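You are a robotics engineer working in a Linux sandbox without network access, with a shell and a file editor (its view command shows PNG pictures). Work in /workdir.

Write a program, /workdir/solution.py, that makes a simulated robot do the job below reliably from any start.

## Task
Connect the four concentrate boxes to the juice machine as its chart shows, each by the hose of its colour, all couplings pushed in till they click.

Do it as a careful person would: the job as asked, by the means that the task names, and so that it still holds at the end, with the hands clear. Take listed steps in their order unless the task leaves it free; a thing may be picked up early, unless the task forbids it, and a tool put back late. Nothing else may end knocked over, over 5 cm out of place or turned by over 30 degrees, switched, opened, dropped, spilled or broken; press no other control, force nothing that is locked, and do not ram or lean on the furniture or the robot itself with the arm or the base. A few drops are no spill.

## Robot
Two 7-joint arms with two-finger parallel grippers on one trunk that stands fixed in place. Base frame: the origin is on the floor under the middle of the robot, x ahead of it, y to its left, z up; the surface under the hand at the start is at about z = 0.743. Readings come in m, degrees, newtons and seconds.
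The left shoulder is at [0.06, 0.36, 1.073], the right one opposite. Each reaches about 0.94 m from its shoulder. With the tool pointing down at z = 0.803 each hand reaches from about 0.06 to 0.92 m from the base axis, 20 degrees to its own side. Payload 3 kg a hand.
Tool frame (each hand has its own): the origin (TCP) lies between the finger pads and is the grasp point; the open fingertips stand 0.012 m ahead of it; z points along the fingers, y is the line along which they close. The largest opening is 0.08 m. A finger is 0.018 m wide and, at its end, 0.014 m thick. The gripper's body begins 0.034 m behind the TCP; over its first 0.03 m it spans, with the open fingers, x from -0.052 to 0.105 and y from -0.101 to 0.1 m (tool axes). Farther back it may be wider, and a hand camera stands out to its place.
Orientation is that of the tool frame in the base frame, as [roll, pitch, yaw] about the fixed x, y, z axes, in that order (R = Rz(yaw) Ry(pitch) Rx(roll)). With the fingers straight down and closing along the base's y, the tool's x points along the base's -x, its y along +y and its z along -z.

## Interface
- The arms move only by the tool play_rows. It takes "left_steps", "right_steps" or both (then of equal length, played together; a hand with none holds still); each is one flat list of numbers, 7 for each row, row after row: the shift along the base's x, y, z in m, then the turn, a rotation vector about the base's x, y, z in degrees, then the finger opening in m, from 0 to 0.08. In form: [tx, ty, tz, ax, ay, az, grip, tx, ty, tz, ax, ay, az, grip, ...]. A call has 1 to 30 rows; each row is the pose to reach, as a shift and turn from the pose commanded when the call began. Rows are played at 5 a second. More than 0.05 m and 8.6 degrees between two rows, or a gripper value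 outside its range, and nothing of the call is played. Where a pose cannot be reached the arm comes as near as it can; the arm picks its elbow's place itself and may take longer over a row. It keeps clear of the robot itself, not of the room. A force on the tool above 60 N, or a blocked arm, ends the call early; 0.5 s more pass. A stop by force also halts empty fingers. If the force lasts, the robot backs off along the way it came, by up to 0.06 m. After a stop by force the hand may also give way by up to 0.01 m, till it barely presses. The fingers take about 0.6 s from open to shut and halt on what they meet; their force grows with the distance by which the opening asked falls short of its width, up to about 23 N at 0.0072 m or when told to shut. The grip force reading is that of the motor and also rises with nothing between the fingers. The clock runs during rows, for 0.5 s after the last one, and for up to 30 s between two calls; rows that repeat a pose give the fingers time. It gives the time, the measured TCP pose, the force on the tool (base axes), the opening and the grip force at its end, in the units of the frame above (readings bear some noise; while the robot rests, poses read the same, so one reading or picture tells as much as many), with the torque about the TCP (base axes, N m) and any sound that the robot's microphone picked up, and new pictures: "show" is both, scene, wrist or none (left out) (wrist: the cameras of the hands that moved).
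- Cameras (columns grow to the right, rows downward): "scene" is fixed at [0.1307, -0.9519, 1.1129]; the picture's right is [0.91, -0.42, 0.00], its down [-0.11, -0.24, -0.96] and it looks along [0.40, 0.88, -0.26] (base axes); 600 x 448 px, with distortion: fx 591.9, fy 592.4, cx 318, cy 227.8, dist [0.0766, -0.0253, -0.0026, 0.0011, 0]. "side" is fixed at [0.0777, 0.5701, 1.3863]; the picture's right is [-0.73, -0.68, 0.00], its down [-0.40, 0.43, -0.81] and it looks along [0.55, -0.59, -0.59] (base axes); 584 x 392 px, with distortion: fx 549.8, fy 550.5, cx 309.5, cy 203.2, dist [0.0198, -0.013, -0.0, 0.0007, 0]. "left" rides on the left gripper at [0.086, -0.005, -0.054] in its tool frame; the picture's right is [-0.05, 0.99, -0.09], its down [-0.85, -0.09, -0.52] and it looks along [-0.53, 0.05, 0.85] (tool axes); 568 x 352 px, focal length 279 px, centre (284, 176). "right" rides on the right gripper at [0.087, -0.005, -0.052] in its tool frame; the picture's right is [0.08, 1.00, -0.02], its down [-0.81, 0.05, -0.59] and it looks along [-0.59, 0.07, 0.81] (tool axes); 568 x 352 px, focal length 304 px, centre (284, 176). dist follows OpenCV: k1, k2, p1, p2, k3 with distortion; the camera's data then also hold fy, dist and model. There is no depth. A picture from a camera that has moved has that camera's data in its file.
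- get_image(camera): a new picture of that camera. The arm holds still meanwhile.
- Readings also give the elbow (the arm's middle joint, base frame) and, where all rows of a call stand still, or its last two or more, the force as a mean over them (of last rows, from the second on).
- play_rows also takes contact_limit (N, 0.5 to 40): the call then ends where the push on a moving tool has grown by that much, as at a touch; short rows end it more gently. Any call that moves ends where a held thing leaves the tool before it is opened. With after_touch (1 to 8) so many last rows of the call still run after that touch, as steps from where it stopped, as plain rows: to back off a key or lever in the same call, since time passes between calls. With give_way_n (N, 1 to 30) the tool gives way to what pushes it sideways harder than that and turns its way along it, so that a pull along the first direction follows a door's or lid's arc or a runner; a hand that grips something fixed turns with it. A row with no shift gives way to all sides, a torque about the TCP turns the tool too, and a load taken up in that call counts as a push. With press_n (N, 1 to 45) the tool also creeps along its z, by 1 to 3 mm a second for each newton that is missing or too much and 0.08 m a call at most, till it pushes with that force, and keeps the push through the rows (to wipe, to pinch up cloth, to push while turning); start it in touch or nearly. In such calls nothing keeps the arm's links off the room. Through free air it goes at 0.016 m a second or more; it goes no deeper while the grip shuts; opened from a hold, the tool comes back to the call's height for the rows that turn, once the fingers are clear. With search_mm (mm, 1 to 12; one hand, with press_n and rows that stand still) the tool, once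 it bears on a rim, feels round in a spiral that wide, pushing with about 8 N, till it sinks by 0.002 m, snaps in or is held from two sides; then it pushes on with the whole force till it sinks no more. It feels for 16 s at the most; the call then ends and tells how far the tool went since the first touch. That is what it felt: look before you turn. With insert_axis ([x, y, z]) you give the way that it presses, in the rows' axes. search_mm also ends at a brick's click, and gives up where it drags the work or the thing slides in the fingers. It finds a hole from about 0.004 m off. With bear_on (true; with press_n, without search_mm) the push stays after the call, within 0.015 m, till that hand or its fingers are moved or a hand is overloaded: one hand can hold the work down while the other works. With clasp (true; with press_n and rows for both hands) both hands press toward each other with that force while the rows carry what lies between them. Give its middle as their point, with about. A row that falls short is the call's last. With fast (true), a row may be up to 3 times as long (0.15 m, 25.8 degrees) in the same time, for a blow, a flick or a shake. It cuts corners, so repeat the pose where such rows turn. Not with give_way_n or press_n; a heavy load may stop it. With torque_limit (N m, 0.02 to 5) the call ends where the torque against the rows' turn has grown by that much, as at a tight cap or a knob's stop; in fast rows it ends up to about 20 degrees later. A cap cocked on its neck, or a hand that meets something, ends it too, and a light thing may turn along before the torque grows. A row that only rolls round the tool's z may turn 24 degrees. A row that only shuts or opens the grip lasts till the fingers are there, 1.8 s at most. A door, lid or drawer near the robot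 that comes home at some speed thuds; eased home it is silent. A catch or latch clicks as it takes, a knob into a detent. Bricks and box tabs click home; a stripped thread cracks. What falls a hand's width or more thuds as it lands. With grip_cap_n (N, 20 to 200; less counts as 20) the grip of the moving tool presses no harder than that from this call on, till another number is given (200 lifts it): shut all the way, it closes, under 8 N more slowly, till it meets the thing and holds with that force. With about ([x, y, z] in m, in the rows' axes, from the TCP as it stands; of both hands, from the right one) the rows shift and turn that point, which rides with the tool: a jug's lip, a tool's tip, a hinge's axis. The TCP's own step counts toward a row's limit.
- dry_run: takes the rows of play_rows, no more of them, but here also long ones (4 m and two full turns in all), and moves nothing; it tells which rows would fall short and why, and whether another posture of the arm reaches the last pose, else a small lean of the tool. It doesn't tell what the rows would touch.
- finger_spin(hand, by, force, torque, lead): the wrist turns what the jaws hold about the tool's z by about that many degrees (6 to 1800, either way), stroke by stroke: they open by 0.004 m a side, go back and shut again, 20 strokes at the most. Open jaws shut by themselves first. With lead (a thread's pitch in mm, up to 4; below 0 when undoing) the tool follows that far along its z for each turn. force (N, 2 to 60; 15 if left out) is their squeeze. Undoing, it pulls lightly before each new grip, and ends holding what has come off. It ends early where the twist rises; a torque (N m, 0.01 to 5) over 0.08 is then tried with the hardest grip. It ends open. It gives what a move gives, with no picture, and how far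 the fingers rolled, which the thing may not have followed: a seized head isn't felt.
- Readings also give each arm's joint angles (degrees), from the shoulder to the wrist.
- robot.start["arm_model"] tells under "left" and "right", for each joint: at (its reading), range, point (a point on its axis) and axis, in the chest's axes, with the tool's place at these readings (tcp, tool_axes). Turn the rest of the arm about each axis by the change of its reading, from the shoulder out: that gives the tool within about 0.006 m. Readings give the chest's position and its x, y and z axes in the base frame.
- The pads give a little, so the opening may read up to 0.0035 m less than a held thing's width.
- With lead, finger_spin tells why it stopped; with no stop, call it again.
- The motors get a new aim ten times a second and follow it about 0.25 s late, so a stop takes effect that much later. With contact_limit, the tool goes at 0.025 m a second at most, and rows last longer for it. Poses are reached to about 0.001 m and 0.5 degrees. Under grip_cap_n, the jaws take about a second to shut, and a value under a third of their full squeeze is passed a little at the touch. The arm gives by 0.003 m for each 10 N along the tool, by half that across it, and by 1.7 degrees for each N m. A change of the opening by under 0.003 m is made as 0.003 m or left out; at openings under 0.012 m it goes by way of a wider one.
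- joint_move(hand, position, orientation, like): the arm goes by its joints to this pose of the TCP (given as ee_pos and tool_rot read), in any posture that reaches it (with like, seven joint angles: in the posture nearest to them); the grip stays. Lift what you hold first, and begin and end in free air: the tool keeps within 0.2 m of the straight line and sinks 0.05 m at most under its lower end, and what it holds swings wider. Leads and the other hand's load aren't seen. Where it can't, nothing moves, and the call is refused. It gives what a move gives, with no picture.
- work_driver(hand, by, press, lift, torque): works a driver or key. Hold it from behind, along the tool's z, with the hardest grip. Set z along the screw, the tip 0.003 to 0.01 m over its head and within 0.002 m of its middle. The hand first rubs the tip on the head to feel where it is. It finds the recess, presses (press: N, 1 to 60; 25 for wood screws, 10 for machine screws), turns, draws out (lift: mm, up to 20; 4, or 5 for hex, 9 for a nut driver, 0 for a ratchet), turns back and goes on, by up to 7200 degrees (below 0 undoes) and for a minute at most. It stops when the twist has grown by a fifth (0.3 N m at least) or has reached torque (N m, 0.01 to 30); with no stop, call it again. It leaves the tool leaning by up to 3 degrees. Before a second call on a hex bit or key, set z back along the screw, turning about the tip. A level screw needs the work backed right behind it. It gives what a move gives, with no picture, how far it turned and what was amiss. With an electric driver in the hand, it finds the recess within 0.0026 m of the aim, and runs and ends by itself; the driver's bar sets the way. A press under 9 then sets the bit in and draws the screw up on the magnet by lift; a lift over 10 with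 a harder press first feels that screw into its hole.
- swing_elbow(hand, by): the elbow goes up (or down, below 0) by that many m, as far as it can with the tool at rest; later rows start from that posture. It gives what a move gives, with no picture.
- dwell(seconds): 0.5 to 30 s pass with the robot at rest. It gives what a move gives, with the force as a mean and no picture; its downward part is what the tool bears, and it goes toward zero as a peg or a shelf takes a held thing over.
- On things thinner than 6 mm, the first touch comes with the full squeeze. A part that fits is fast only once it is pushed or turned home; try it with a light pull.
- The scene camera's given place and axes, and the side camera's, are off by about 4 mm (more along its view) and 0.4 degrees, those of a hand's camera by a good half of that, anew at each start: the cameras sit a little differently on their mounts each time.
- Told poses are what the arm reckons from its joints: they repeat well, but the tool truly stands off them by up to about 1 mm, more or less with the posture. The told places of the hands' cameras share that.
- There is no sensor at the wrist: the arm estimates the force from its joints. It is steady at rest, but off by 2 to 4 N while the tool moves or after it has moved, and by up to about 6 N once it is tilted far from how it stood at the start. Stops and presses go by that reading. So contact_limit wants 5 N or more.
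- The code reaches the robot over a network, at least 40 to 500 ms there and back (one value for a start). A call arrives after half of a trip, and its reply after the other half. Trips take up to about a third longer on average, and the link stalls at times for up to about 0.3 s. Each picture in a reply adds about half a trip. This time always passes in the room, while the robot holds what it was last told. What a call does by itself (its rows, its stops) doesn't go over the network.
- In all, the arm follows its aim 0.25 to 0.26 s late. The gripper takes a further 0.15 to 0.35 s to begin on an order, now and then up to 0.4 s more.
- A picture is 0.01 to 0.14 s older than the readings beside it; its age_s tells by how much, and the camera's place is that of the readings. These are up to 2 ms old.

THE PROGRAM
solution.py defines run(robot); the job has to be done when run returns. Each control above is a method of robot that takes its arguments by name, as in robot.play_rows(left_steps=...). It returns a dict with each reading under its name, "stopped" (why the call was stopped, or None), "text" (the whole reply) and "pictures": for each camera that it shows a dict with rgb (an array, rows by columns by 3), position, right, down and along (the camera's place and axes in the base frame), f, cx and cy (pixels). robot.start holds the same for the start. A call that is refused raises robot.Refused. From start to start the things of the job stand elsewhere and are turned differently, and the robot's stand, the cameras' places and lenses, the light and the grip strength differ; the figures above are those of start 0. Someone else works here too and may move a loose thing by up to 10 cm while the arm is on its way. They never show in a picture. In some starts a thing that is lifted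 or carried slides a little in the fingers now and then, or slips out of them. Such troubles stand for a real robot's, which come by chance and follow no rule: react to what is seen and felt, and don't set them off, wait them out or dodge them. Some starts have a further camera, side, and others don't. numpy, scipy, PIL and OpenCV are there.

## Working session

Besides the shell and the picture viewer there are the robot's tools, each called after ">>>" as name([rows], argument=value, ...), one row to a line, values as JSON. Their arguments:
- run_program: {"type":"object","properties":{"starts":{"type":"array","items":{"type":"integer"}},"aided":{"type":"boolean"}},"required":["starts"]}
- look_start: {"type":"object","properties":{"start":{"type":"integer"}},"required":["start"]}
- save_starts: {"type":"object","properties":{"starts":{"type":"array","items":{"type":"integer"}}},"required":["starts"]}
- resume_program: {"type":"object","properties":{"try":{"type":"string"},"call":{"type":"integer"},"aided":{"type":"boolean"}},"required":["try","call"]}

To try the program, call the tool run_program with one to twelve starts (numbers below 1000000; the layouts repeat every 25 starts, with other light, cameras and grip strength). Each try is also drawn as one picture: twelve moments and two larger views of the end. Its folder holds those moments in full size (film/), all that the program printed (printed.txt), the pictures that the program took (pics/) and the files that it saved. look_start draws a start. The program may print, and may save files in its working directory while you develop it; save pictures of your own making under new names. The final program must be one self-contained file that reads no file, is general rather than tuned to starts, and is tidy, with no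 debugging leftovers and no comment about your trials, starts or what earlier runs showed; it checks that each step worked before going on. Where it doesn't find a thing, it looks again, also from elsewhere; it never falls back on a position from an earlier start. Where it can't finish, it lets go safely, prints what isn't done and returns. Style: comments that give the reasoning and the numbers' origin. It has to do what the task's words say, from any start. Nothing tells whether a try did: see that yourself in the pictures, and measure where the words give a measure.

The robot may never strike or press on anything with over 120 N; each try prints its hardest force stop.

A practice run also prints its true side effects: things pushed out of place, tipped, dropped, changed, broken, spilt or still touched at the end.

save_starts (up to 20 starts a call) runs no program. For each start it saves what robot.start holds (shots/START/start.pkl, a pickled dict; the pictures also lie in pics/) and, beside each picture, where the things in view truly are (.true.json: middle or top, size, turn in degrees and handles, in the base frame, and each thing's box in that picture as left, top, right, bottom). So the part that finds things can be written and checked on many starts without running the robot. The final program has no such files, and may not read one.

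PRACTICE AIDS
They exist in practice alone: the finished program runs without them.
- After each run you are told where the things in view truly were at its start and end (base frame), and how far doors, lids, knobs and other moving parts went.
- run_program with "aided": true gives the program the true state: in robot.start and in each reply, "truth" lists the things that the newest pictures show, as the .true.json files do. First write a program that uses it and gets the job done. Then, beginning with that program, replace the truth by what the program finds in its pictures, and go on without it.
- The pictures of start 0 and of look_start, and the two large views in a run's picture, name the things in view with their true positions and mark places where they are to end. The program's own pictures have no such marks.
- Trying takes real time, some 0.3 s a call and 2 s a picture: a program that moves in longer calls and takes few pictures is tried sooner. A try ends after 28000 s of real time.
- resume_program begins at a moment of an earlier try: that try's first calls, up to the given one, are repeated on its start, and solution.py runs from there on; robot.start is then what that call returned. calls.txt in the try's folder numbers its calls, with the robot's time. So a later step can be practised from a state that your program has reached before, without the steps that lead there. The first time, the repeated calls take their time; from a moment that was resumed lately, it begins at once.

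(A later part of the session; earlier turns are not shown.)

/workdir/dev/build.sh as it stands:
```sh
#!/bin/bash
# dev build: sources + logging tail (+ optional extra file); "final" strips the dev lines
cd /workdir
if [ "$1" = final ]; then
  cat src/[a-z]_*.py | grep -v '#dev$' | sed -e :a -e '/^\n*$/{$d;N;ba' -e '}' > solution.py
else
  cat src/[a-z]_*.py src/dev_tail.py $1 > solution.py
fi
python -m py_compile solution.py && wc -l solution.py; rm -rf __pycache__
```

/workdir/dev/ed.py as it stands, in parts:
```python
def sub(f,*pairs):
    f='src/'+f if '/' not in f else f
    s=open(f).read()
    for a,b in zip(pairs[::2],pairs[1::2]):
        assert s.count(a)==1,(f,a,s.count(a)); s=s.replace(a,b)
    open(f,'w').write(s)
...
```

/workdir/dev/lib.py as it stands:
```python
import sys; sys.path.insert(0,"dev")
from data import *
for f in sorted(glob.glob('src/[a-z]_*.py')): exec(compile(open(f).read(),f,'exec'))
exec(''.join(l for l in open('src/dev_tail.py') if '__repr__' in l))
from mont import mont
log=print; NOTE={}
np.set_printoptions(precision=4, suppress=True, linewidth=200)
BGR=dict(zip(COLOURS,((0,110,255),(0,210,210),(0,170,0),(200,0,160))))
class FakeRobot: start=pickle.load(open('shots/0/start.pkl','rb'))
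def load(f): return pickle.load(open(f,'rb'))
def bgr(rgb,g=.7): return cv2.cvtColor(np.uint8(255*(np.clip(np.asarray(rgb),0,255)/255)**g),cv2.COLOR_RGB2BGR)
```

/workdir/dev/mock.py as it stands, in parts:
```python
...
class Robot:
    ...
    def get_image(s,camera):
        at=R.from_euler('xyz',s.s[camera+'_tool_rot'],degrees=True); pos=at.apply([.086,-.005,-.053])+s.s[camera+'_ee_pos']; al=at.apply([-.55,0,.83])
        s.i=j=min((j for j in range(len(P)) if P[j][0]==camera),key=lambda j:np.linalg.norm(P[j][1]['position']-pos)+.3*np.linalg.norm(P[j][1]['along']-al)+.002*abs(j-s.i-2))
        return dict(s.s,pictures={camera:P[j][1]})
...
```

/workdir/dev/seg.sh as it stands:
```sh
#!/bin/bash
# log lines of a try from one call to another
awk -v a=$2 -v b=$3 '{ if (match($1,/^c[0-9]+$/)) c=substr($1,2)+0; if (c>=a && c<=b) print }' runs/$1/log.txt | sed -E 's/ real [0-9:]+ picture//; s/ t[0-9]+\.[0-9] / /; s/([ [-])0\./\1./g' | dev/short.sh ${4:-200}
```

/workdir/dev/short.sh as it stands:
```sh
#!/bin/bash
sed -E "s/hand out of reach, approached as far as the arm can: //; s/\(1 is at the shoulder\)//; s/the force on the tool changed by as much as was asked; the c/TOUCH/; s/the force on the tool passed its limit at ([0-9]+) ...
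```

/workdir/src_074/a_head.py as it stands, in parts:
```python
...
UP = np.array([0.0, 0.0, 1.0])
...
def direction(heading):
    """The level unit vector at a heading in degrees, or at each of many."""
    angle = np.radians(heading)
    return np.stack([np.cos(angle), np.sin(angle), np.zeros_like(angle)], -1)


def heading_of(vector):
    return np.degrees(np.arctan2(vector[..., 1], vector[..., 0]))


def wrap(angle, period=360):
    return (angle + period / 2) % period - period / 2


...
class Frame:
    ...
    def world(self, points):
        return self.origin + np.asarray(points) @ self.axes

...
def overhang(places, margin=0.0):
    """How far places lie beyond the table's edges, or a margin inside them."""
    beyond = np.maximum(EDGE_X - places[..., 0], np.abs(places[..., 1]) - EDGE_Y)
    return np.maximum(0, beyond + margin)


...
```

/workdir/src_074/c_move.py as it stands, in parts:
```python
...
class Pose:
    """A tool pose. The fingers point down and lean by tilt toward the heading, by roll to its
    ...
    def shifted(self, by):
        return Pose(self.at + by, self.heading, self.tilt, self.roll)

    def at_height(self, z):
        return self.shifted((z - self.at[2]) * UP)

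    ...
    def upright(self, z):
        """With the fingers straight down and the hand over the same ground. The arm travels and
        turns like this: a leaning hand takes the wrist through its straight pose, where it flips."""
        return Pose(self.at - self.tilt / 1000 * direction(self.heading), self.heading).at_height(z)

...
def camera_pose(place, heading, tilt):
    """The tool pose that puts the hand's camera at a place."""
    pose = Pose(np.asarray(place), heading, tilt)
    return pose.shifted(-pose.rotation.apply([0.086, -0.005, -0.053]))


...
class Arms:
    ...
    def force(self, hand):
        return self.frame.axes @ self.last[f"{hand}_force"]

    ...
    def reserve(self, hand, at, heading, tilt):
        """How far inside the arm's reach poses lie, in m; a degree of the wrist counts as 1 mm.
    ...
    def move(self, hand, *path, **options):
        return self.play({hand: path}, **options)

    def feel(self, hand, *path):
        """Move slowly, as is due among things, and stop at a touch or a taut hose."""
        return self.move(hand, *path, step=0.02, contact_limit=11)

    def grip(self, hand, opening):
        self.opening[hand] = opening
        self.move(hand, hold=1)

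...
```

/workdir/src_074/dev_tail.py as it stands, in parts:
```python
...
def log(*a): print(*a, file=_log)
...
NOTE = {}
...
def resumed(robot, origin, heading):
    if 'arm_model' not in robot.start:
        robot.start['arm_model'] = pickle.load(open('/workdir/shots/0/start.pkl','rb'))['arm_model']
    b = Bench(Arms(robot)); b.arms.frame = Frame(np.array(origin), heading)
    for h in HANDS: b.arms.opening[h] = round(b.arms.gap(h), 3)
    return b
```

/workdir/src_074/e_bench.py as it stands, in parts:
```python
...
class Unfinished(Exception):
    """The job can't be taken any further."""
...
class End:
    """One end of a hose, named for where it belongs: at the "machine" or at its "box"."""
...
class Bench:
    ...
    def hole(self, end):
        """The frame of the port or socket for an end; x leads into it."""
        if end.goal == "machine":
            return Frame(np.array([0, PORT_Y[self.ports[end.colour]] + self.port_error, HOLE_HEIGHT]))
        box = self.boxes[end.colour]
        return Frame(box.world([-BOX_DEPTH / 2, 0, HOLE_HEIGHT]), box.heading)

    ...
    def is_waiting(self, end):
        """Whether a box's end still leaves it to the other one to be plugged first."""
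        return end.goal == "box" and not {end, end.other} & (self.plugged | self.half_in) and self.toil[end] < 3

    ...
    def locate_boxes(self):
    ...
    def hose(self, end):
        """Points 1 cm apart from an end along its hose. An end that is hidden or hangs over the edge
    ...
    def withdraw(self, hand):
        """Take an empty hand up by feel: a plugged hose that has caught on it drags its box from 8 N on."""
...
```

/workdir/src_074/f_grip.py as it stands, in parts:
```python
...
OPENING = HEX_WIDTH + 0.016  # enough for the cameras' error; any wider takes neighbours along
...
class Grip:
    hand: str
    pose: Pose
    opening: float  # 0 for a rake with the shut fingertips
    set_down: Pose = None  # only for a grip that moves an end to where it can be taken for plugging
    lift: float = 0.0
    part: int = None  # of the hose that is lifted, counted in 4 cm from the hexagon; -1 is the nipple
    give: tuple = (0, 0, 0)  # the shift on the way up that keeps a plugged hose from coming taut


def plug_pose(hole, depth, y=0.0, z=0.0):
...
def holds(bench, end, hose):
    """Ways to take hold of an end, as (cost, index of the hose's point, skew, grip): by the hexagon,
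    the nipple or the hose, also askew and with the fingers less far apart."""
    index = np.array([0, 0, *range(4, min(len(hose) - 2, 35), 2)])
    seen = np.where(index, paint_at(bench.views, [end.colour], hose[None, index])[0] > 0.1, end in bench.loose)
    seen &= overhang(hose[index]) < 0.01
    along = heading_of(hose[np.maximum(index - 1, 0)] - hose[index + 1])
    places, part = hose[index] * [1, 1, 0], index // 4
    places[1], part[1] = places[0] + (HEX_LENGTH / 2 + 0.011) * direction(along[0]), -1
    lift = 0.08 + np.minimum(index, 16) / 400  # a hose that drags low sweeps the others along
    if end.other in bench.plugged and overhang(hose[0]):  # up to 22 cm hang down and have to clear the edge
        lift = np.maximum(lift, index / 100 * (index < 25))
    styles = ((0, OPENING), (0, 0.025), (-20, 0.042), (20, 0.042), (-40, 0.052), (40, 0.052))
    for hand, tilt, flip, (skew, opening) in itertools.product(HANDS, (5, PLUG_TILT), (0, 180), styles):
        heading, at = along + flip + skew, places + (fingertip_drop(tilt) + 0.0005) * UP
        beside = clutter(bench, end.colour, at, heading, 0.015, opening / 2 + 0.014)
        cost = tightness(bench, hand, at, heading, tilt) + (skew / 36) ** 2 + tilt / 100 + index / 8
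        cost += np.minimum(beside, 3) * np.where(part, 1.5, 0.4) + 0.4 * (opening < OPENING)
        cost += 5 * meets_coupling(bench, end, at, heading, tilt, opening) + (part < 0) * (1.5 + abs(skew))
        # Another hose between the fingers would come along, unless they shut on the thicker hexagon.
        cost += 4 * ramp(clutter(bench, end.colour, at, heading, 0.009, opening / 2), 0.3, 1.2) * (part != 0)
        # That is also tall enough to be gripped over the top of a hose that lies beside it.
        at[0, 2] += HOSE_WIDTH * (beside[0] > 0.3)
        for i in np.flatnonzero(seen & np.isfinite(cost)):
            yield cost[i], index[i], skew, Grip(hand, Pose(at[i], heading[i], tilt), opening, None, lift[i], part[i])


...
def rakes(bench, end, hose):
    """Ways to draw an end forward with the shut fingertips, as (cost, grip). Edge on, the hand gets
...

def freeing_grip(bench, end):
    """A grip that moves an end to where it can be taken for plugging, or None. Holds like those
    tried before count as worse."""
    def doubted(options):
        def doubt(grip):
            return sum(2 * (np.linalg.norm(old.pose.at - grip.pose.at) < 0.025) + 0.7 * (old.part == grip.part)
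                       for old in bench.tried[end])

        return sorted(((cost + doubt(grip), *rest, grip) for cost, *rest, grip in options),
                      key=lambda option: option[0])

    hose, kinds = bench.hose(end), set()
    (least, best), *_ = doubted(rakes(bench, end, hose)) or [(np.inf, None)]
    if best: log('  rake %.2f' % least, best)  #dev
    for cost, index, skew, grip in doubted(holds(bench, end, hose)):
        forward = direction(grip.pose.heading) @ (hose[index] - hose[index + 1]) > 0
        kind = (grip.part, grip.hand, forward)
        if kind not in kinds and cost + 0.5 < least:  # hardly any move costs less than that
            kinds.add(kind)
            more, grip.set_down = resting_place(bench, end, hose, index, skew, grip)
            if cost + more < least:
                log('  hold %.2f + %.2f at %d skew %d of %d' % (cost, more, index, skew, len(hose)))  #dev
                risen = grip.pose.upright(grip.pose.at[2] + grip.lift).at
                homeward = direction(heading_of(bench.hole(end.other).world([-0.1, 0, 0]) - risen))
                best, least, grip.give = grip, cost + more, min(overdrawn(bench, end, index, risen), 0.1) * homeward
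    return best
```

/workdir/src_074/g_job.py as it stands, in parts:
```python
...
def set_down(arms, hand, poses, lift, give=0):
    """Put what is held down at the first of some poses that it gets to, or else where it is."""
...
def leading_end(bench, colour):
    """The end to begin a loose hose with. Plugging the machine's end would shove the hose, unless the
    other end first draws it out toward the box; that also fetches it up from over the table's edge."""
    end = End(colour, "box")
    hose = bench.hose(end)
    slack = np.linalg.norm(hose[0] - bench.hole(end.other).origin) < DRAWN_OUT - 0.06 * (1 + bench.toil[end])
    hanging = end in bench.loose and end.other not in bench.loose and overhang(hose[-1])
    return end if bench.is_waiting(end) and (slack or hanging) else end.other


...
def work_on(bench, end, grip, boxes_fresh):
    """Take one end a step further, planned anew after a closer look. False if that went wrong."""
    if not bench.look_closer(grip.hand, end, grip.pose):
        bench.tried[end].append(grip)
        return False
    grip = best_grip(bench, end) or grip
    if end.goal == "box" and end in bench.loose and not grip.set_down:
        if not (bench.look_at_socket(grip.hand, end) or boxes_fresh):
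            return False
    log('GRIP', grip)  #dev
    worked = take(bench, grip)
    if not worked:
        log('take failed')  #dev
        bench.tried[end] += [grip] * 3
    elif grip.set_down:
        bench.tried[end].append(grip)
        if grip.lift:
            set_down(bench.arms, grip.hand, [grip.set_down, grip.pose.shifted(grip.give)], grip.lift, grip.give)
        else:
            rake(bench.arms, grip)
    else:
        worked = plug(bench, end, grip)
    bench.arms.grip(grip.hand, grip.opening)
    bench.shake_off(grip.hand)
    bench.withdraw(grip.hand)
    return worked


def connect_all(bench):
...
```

```bash
cd /workdir && python - <<'E'
import sys; sys.path.insert(0,'dev')
from ed import *
sub('g_job.py','''other end first draws it out toward the box; that also fetches it up from over the table's edge."""''',
'''other end first draws it out toward the box; that also fetches it up from over the table's edge.
    Even a drawn hose shifts by about 2 cm, so its end is first brought twice that far from the edge."""''',
'''    hanging = end in bench.loose and end.other not in bench.loose and overhang(hose[-1])
    return end if bench.is_waiting(end) and (slack or hanging) else end.other''',
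'''    hanging = end.other not in bench.loose and overhang(hose[-1])
    may_fall = end in bench.loose and (hanging or overhang(hose[0], 0.04))
    return end if bench.is_waiting(end) and (slack or may_fall) else end.other''')
E
cat dev/x.py; cat src/dev_tail.py; python dev/frame.py 074_start2095
```

```text
def run(robot):
    b = resumed(robot, ORIGIN, HEADING)
    note = pickle.load(open('/workdir/runs/069_start2058/p038_left.pkl', 'rb'))['note']
    b.casts, b.offsets = note['casts'], note['offsets']
    b.ports = PORTS; NOTE.update(note)
    global next_move
    old, n = next_move, [0]
    def next_move(bench):
        n[0] += 1
        r = old(bench)
        if n[0] > 3 or r[0].colour != 'green':
            log('NEXT', *r); raise Unfinished('enough')
        return r
    b.clicked = {End(c, 'machine') for c in COLOURS} | {End('orange', 'box')}
    global feel_table
    feel_table = lambda bench: None
    try:
        connect_all(b)
    except Unfinished as e:
        print(e)
    print(len(b.plugged))
ORIGIN,HEADING=[0.7315, 0.0229, 0.7394999999999999],3.0
PORTS={'orange': np.int64(1), 'yellow': np.int64(2), 'green': np.int64(3), 'purple': np.int64(0)}


import sys, pickle, time
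_out = sys.stdout
_log = open('log.txt', 'w', buffering=1)
_n = [0, 0]
np.set_printoptions(precision=4, suppress=True, linewidth=200)
def log(*a): print(*a, file=_log)
def trace_call(arms, paths, options, final=True):
    l = arms.last; _n[1] += 1
    extra = [x[:150] for x in l['text'].split('\n') if not x.startswith(('left', 'right', 'chest', 'clock', 'pictures', 'truth', 'stop')) or 'reach' in x[:40] or 'clear' in x[:80]]
    options = {k: round(v) for k, v in options.items() if k not in ('insert_axis', 'about')}
    for h in paths:
        p = arms.pose(h)
        if .012 < l[h + '_finger_gap'] < .022 and l.get('truth'):
            T = [Pose(p.at, 0, 30).rotation.apply(p.rotation.inv().apply(arms.frame.local(t['centre']) - p.at)) for t in l['truth'] if 'coupling' in t['name']]
            T = [t for t in T if np.linalg.norm(t) < .04]
            if T: extra = extra + ['IN %.0f %.0f' % (T[0][0] * 1000, T[0][2] * 1000)]
        miss = np.linalg.norm(paths[h][-1].at - p.at) if len(paths[h]) and final else 0
        log(f"  c{_n[1]} t{l['clock']} {h[0]}", p.at, '%.0f %.0f %.0f' % (p.heading, p.tilt, p.roll), 'F', l[h + '_force'], 'g', l[h + '_finger_gap'], 'J', ' '.join('%d' % l[h + '_joint angles'][k] for k in (2, 4, 5, 6)),
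            'MISS %.3f' % miss if miss > .004 and not l['stopped'] else '', {k: v for k, v in options.items() if k != 'insert_axis'} or '', (l['stopped'] or '').split('): ')[-1][:60], extra or '')
def trace_picture(arms, hand, reply):
    _n[0] += 1; _n[1] += 1
    log(f'  c{_n[1]} real {time.strftime("%H:%M:%S")} picture p{_n[0]:03d}_{hand}')
    pickle.dump({'pic': reply['pictures'][hand], 'truth': reply.get('truth'), 'state': {k: v for k, v in arms.last.items() if k not in ('pictures', 'truth')}, 'note': dict(NOTE)}, open(f'p{_n[0]:03d}_{hand}.pkl', 'wb'))
NOTE = {}

Pose.__repr__ = lambda p: '(%.3f %.3f %.4f h%d t%d)' % (*p.at, wrap(p.heading), p.tilt)
End.__repr__ = lambda e: e.colour + '/' + e.goal
Grip.__repr__ = lambda g: f'{g.hand} {g.pose}' + ' rake' * (not g.opening) + (f' -> {g.set_down}' if g.set_down else '')
def resumed(robot, origin, heading):
    if 'arm_model' not in robot.start:
        robot.start['arm_model'] = pickle.load(open('/workdir/shots/0/start.pkl','rb'))['arm_model']
    b = Bench(Arms(robot)); b.arms.frame = Frame(np.array(origin), heading)
    for h in HANDS: b.arms.opening[h] = round(b.arms.gap(h), 3)
    return b
```

```bash
cd /workdir && cat dev/frame.py; grep -E "^(machine|ports|table)" runs/074_start2095/log.txt; sed -n '259,264p' runs/074_start2095/calls.txt | cut -c1-140; cat dev/pv.py
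```

```text
# python dev/frame.py RUNDIR : appends that try's frame to dev/x.py
import re,sys
L=open(f'/workdir/runs/{sys.argv[1]}/log.txt').read(); m=re.search(r'machine Frame\(origin=array\(\[(.*?)\]\), heading=np.float64\((.*?)\)',L); z=re.search(r'table True \S+ (\S+)',L)
o=[float(x) for x in m[1].split(',')]; o[2]=float(z[1]) if z else o[2]; open('/workdir/dev/x.py','a').write(f'ORIGIN,HEADING={o},{m[2]}\n')
machine Frame(origin=array([0.7961, 0.134 , 0.734 ]), heading=np.float64(7.0))
ports {'orange': np.int64(1), 'yellow': np.int64(2), 'green': np.int64(3), 'purple': np.int64(0)}
table True 0.003199999999999991 0.7372
259 966.7 s play_rows
260 969.2 s play_rows
261 970.7 s play_rows
262 987.2 s play_rows
263 990.3 s play_rows
264 998.9 s play_rows
# python dev/pv.py RUNDIR cols scale n1 n2 ... : montage of the program's pictures, turned upright
from lib import *
ims=[]
for n in sys.argv[4:]:
    d=sys.argv[1]
    if ':' in n: d,n=n.split(':'); d=sys.argv[1].split('_')[0]+'_start'+d
    f=glob.glob('runs/%s/p%03d_*.pkl'%(d,int(n)))[0]; im=np.ascontiguousarray(bgr(load(f)['pic']['rgb'],.85)[::-1,::-1])
    cv2.putText(im,f[5:-4],(3,14),0,.5,(0,255,255),1); ims.append(im)
mont(ims,'view/a.png',int(sys.argv[2]),float(sys.argv[3]))
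```

```bash
cd /workdir && cat > dev/x.py <<'E'
def run(robot):
    b = resumed(robot, [0.7961, 0.134, 0.7372], 7.0); a = b.arms
    a.opening['left'] = 0
    a.move('right', camera_pose(np.array([-0.42, -0.42, 0.33]), 70, 25))
    ims = []
    def shot():
        ims.append(robot.get_image(camera='right')['pictures']['right']['rgb'][::-1, ::-1, ::-1])
    pose = Pose(np.array([-.149, .096, .0132]), -62, 5); h = .2332
    shot()
    a.feel('left', a.pose('left').upright(h).shifted([.08, 0, 0])); shot()
    a.feel('left', pose.upright(h)); shot()
    a.feel('left', pose.upright(.15)); shot()
    a.feel('left', pose.shifted(.025 * UP)); shot()
    a.grip('left', OPENING); shot()
    cv2.imwrite('m.png', np.vstack([np.hstack(ims[:3]), np.hstack(ims[3:])]))
E
dev/build.sh dev/x.py
```

```text
1828 solution.py
```

>>> resume_program(try="074_start2095", call=261)

```text
start 2095: the program ran to its end; ended at 1007 s after 12 calls; force stops 7, the hardest at 63 N; side effects: ju pineapple a on the floor; ju orange hose is still touched; ju apple hose is still touched; picture: runs/075_start2095/film.png
truly, at the start (base frame, m): orange hose middle [0.678, 0.199, 0.743]; orange coupling middle [0.666, 0.483, 0.746], turned 175.0 degrees; orange coupling middle [0.727, -0.077, 0.746], turned -69.0 degrees; green hose middle [0.532, 0.13, 0.743]; green coupling middle [0.43, 0.392, 0.746], turned -49.0 degrees; green coupling middle [0.56, -0.149, 0.746], turned -3.0 degrees; purple hose middle [0.673, -0.018, 0.743]; purple coupling middle [0.611, 0.258, 0.746], turned -68.0 degrees; purple coupling middle [0.721, -0.298, 0.746], turned 69.0 degrees; yellow hose middle [0.588, 0.048, 0.743]; yellow coupling middle [0.486, 0.316, 0.746], turned 106.0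 degrees; yellow coupling middle [0.668, -0.226, 0.746], turned 151.0 degrees; apple concentrate box middle [0.781, 0.36, 0.832], turned -57.0 degrees; grape concentrate box middle [0.867, -0.082, 0.832], turned -99.0 degrees; orange concentrate box middle [0.781, 0.582, 0.832], turned -69.0 degrees; pineapple concentrate box middle [0.912, -0.302, 0.832], turned -73.0 degrees
truly, at the end (base frame, m): orange hose middle [0.656, 0.355, 0.76]; orange coupling middle [0.729, 0.58, 0.787], turned -10.0 degrees; orange coupling middle [0.776, 0.16, 0.786], turned -132.0 degrees; green hose middle [0.603, 0.157, 0.762]; green coupling middle [0.406, 0.257, 0.712], turned 15.0 degrees; green coupling middle [0.79, 0.045, 0.787], turned 55.0 degrees; purple hose middle [0.689, 0.003, 0.749]; purple coupling middle [0.771, 0.218, 0.787], turned -160.0 degrees; purple coupling middle [0.71, -0.278, 0.746], turned 170.0 degrees; yellow hose middle [0.34, 0.187, 0.016]; yellow coupling middle [0.581, 0.141, 0.006], turned 58.0 degrees; yellow coupling middle [0.196, 0.025, 0.055], turned -16.0 degrees; apple concentrate box middle [0.838, 0.409, 0.832], turned -81.0 degrees; grape concentrate box middle [0.892, -0.088, 0.832], turned -84.0 degrees; orange concentrate box middle [0.82, 0.592, 0.832], turned -83.0 degrees
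```

View /workdir/runs/075_start2095/m.png

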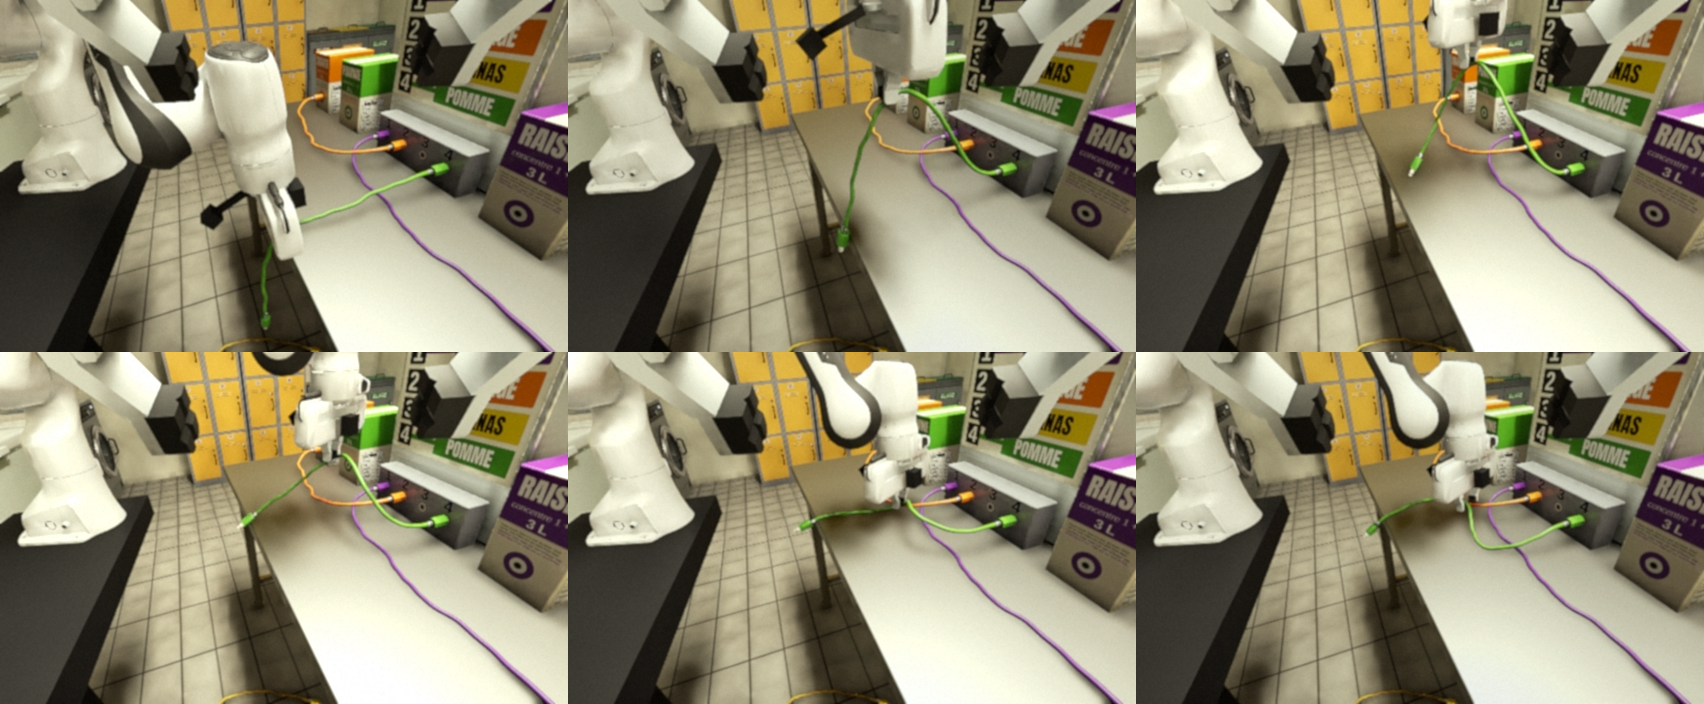

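```bash
cd /workdir && cat > dev/x.py <<'E'
def run(robot):
    b = resumed(robot, [0.7961, 0.134, 0.7372], 7.0); a = b.arms
    a.opening['left'] = 0
    a.move('right', camera_pose(np.array([-0.42, -0.42, 0.36]), 70, 25))
    ims = []
    def shot():
        ims.append(robot.get_image(camera='right')['pictures']['right']['rgb'][::-1, 400:60:-1, ::-1])
    py, s, h = -.087, 1, .28
    print(a.feel('left', Pose(np.array([-.28, py, .16]), 0), Pose(np.array([-.17, py + .05 * s, h]), -20 * s)), a.force('left')); shot()
    print(a.feel('left', Pose(np.array([-.14, py + .14 * s, h]), -90 * s)), a.force('left')); shot()
    print(a.feel('left', Pose(np.array([-.19, py - 0.0 * s, .04]), -90 * s)), a.force('left')); shot()
    a.grip('left', OPENING); shot()
    a.feel('left', a.pose('left').shifted(.2 * UP)); shot()
    cv2.imwrite('m.png', np.hstack(ims))
E
dev/build.sh dev/x.py
```

```text
1827 solution.py
```

>>> resume_program(try="074_start2095", call=261)

```text
start 2095: the program ran to its end; ended at 1017 s after 11 calls; force stops 0; side effects: ju pineapple a on the floor; picture: runs/076_start2095/film.png
truly, at the start (base frame, m): orange hose middle [0.678, 0.199, 0.743]; orange coupling middle [0.666, 0.483, 0.746], turned 175.0 degrees; orange coupling middle [0.727, -0.077, 0.746], turned -69.0 degrees; green hose middle [0.532, 0.13, 0.743]; green coupling middle [0.43, 0.392, 0.746], turned -49.0 degrees; green coupling middle [0.56, -0.149, 0.746], turned -3.0 degrees; purple hose middle [0.673, -0.018, 0.743]; purple coupling middle [0.611, 0.258, 0.746], turned -68.0 degrees; purple coupling middle [0.721, -0.298, 0.746], turned 69.0 degrees; yellow hose middle [0.588, 0.048, 0.743]; yellow coupling middle [0.486, 0.316, 0.746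], turned 106.0 degrees; yellow coupling middle [0.668, -0.226, 0.746], turned 151.0 degrees; apple concentrate box middle [0.781, 0.36, 0.832], turned -57.0 degrees; grape concentrate box middle [0.867, -0.082, 0.832], turned -99.0 degrees; orange concentrate box middle [0.781, 0.582, 0.832], turned -69.0 degrees; pineapple concentrate box middle [0.912, -0.302, 0.832], turned -73.0 degrees
truly, at the end (base frame, m): orange hose middle [0.655, 0.355, 0.762]; orange coupling middle [0.729, 0.58, 0.787], turned -9.0 degrees; orange coupling middle [0.776, 0.16, 0.786], turned -126.0 degrees; green hose middle [0.573, 0.093, 0.753]; green coupling middle [0.523, 0.318, 0.746], turned -16.0 degrees; green coupling middle [0.79, 0.045, 0.787], turned 78.0 degrees; purple hose middle [0.688, 0.003, 0.749]; purple coupling middle [0.771, 0.218, 0.787], turned -160.0 degrees; purple coupling middle [0.71, -0.278, 0.746], turned 170.0 degrees; yellow hose middle [0.34, 0.187, 0.016]; yellow coupling middle [0.581, 0.141, 0.006], turned 58.0 degrees; grape concentrate box middle [0.892, -0.088, 0.832], turned -84.0 degrees
True [-1.0448  1.3373 -0.3   ]
True [-1.4505 -0.3257 -0.7   ]
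True [-0.2003  0.8306 -0.1   ]
```

View /workdir/runs/076_start2095/m.png

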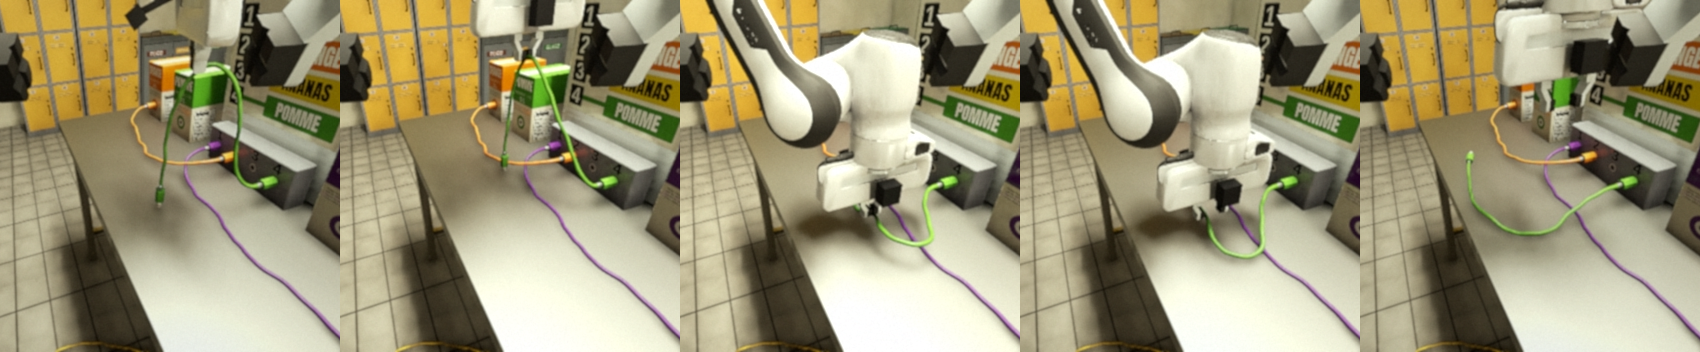

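```bash
cd /workdir && python - <<'E'
import sys; sys.path.insert(0,'dev')
from ed import *
sub('f_grip.py','''keeps a plugged hose from coming taut
''','''keeps a plugged hose from coming taut
    hoist: tuple = ()  # the poses that first fetch up a hanging end
''',
'''    if end.other in bench.plugged and overhang(hose[0]):  # up to 22 cm hang down and have to clear the edge
        lift = np.maximum(lift, index / 100 * (index < 25))
''','',
'''def freeing_grip(bench, end):''','''def hoists(bench, end, hose):
    """Ways to fetch up the end of a plugged hose, of which up to 22 cm hang over the edge, as (cost, grip).
    Merely dragged up, it would be shoved back as the hand sinks. So it is lifted till it hangs free, as
    high as the hose allows, turned toward its hole and laid down on a slant."""
    anchor, side, arms = bench.hole(end.other), bench.side(end), bench.arms
    hanging = end.other in bench.plugged and overhang(hose[:13]).all()
    for cost, index, skew, grip in holds(bench, end, hose) if hanging else ():
        spare, heading = 0.22 - index / 100, grip.pose.heading
        turn = wrap(90 * side - heading_of(hose[index - 1] - hose[index + 1]))
        route = [grip.pose.upright(0.16).shifted(0.06 * direction(heading_of(anchor.origin - grip.pose.at)))]
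        route += [Pose(anchor.world([x, side * (y + spare), z]), heading + share * turn)
                  for x, y, z, share in ((-0.17, 0.05, 0.23, 0.25), (-0.14, 0.14, 0.23, 1), (-0.19, 0, 0, 1))]
        unwound = [arms.unwound(grip.hand, pose.at, pose.heading) for pose in route]
        reached = all(arms.reserve(grip.hand, pose.at, pose.heading, 0) > 0 for pose in route)
        if spare >= 0 and not skew and reached and np.ptp(unwound) < 150:
            grip.hoist, grip.set_down, grip.lift = route, route[-1].at_height(0.02), 0.03
            yield cost + 4 * sum(bool(old.hoist) for old in bench.tried[end]), grip


def freeing_grip(bench, end):''',
'''doubted(rakes(bench, end, hose)) or''','''doubted([*rakes(bench, end, hose), *hoists(bench, end, hose)]) or''')
sub('g_job.py','''        if grip.lift:
            set_down(''','''        if grip.lift:
            bench.arms.feel(grip.hand, *grip.hoist)
            set_down(''')
sub('dev_tail.py',"' rake' * (not g.opening)","' rake' * (not g.opening) + ' hoist' * bool(g.hoist)")
E
python -c "print(0.22-22/100)"
cat > dev/x.py <<'E'
def run(robot):
    b = resumed(robot, [0.7961, 0.134, 0.7372], 7.0); a = b.arms
    note = pickle.load(open('/workdir/runs/074_start2095/p040_right.pkl', 'rb'))['note']
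    b.casts, b.offsets = note['casts'], note['offsets']
    b.ports = dict(orange=1, yellow=2, green=3, purple=0); NOTE.update(note)
    a.grip('left', OPENING); b.withdraw('left')
    global next_move, feel_table, back_boxes
    old, n = next_move, [0]
    def next_move(bench):
        n[0] += 1
        r = old(bench)
        if n[0] > 1:
            log('NEXT', *r); raise Unfinished('enough')
        return r
    b.clicked = {End(c, 'machine') for c in ('orange', 'green', 'purple')} | {End('orange', 'box')}
    feel_table = lambda bench: None
    back_boxes = lambda bench, tried: bench.locate_boxes()
    try:
        connect_all(b)
    except Unfinished as e:
        print(e)
E
dev/build.sh dev/x.py
```

```text
0.0
1853 solution.py
```

>>> resume_program(try="074_start2095", call=261)

```text
start 2095: the program ran to its end; ended at 1076 s after 27 calls; force stops 0; side effects: ju pineapple a on the floor; picture: runs/077_start2095/film.png
truly, at the start (base frame, m): orange hose middle [0.678, 0.199, 0.743]; orange coupling middle [0.666, 0.483, 0.746], turned 175.0 degrees; orange coupling middle [0.727, -0.077, 0.746], turned -69.0 degrees; green hose middle [0.532, 0.13, 0.743]; green coupling middle [0.43, 0.392, 0.746], turned -49.0 degrees; green coupling middle [0.56, -0.149, 0.746], turned -3.0 degrees; purple hose middle [0.673, -0.018, 0.743]; purple coupling middle [0.611, 0.258, 0.746], turned -68.0 degrees; purple coupling middle [0.721, -0.298, 0.746], turned 69.0 degrees; yellow hose middle [0.588, 0.048, 0.743]; yellow coupling middle [0.486, 0.316, 0.746], turned 106.0 degrees; yellow coupling middle [0.668, -0.226, 0.746], turned 151.0 degrees; apple concentrate box middle [0.781, 0.36, 0.832], turned -57.0 degrees; grape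 concentrate box middle [0.867, -0.082, 0.832], turned -99.0 degrees; orange concentrate box middle [0.781, 0.582, 0.832], turned -69.0 degrees; pineapple concentrate box middle [0.912, -0.302, 0.832], turned -73.0 degrees
truly, at the end (base frame, m): orange hose middle [0.654, 0.355, 0.764]; orange coupling middle [0.729, 0.58, 0.787], turned -9.0 degrees; orange coupling middle [0.776, 0.16, 0.786], turned -128.0 degrees; green hose middle [0.595, 0.088, 0.752]; green coupling middle [0.646, 0.262, 0.746], turned -66.0 degrees; green coupling middle [0.79, 0.045, 0.787], turned 121.0 degrees; purple hose middle [0.688, 0.003, 0.749]; purple coupling middle [0.771, 0.218, 0.787], turned -160.0 degrees; purple coupling middle [0.71, -0.278, 0.746], turned 166.0 degrees; yellow hose middle [0.34, 0.187, 0.016]
enough
```

```bash
cd /workdir && dev/seg.sh 077_start2095 8 40 150 | grep -v "^ hold" | grep -vE "p0[0-9]+_"
```

```text
 filled 1.00* .97* .00 .00 1.00* .00 1.00* .00
couplings green ['0.50 -.038 -.082 -180','0.48 -.148 -.084 0','0.44 -.302 -.080 165']
couplings yellow []
couplings purple ['0.95 -.140 -.396 -90','0.56 -.146 -.354 90','0.54 -.136 .008 90']
 rake 2.80 left (-.344 -.087 .0132 h7 t5) hoist -> (-.190 -.087 .0200 h-90 t0)
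NEXT green/box left (-.344 -.087 .0132 h7 t5) hoist -> (-.190 -.087 .0200 h-90 t0)
 c9 l [-.3486 -.0891 .2506] 7 -0 0 F [-.3,.8,-.1] g .0799 J 8 -1 49 56 
 c9 r [-.4766 -.6306 .463 ] 0 -0 -0 F [-1.8,.6,-3.0] g .0799 J -29 -17 84 -19 
 rake 2.80 left (-.343 -.085 .0132 h-2 t5) hoist -> (-.190 -.087 .0200 h-90 t0)
GRIP left (-.343 -.085 .0132 h-2 t5) hoist -> (-.190 -.087 .0200 h-90 t0)
 c11 l [-.3482 -.0838 .2505] -3 -0 -0 F [-1.4,1.5,.5] g .0344 J 9 0 48 45 
 c11 r [-.4764 -.6306 .4629] -0 0 0 F [-2.7,-.7,-2.0] g .0799 J -29 -17 83 -19 
 c12 l [-.3435 -.0859 .0376] -3 5 0 F [-1.2,2.0,1.2] g .0344 J 0 -10 17 55 {cl11} 
 c13 l [-.3435 -.0845 .0133] -3 5 -0 F [-.8,1.2,1.0] g .0344 J -1 -11 14 55 {cl7} 
 c14 l [-.3434 -.0844 .0133] -3 5 -0 F [-.6,1.4,1.2] g .0049 J -1 -11 14 55 
 c15 l [-.1601 -.0071 .2801] -46 0 -0 F [-.8,.3,-.5] g .0049 J 6 -2 58 -14 {cl11} 
 c16 l [-.1899 -.087 .0496] -90 0 0 F [-.8,1.8,.2] g .0049 J 9 -10 36 -45 {cl11} 
 c17 l [-.19 -.0871 .0506] -90 -0 -0 F [-.3,1.5,-.2] g .0049 J 9 -10 37 -45 {cl11} 
 c18 l [-.1902 -.087 .0447] -90 0 0 F [-1.0,1.7,.2] g .0049 J 9 -10 35 -45 {cl11} 
 c19 l [-.1896 -.0872 .0217] -90 -0 -0 F [-.8,2.3,1.3] g .0049 J 8 -10 35 -45 {cl7} 
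 c20 l [-.1896 -.0871 .0217] -90 -0 -0 F [-.7,2.1,.9] g .0339 J 8 -10 34 -45 
 c21 l [-.1899 -.0867 .1301] -90 0 0 F [-.6,.7,-.5] g .0339 J 11 -8 43 -46 {cl11} 
 c22 l [-.19 -.0876 .1299] -98 -0 0 F [-.7,.6,-.3] g .0797 J 12 -9 43 -53 {cl11} 
 c23 l [-.1895 -.0872 .1296] -90 -0 -0 F [-1.2,1.2,-.5] g .0797 J 10 -8 43 -46 {cl11} 
 c24 l [-.1901 -.0877 .3109] -90 -0 0 F [-1.0,.6,-.7] g .0797 J 13 -4 64 -49 {cl7} 
 c25 l [-.2811 .2757 .4363] 0 -7 -0 F [-.2,1.1,.5] g .0797 J -2 0 83 5 
 c25 r [-.2816 -.2649 .437 ] 0 -7 -0 F [-.2,.8,-2.0] g .0799 J -3 1 84 14 
 filled 1.00* .95* .00 .00 1.00* .00 1.00* .00
couplings green ['0.64 -.136 .144 15','0.53 -.038 -.082 -180','0.50 -.280 -.026 -75']
couplings yellow []
couplings purple ['0.95 -.140 -.394 -90','0.55 -.138 -.070 -90','0.54 -.026 .060 -180']
NEXT green/box left (-.148 .141 .0205 h15 t30)
```

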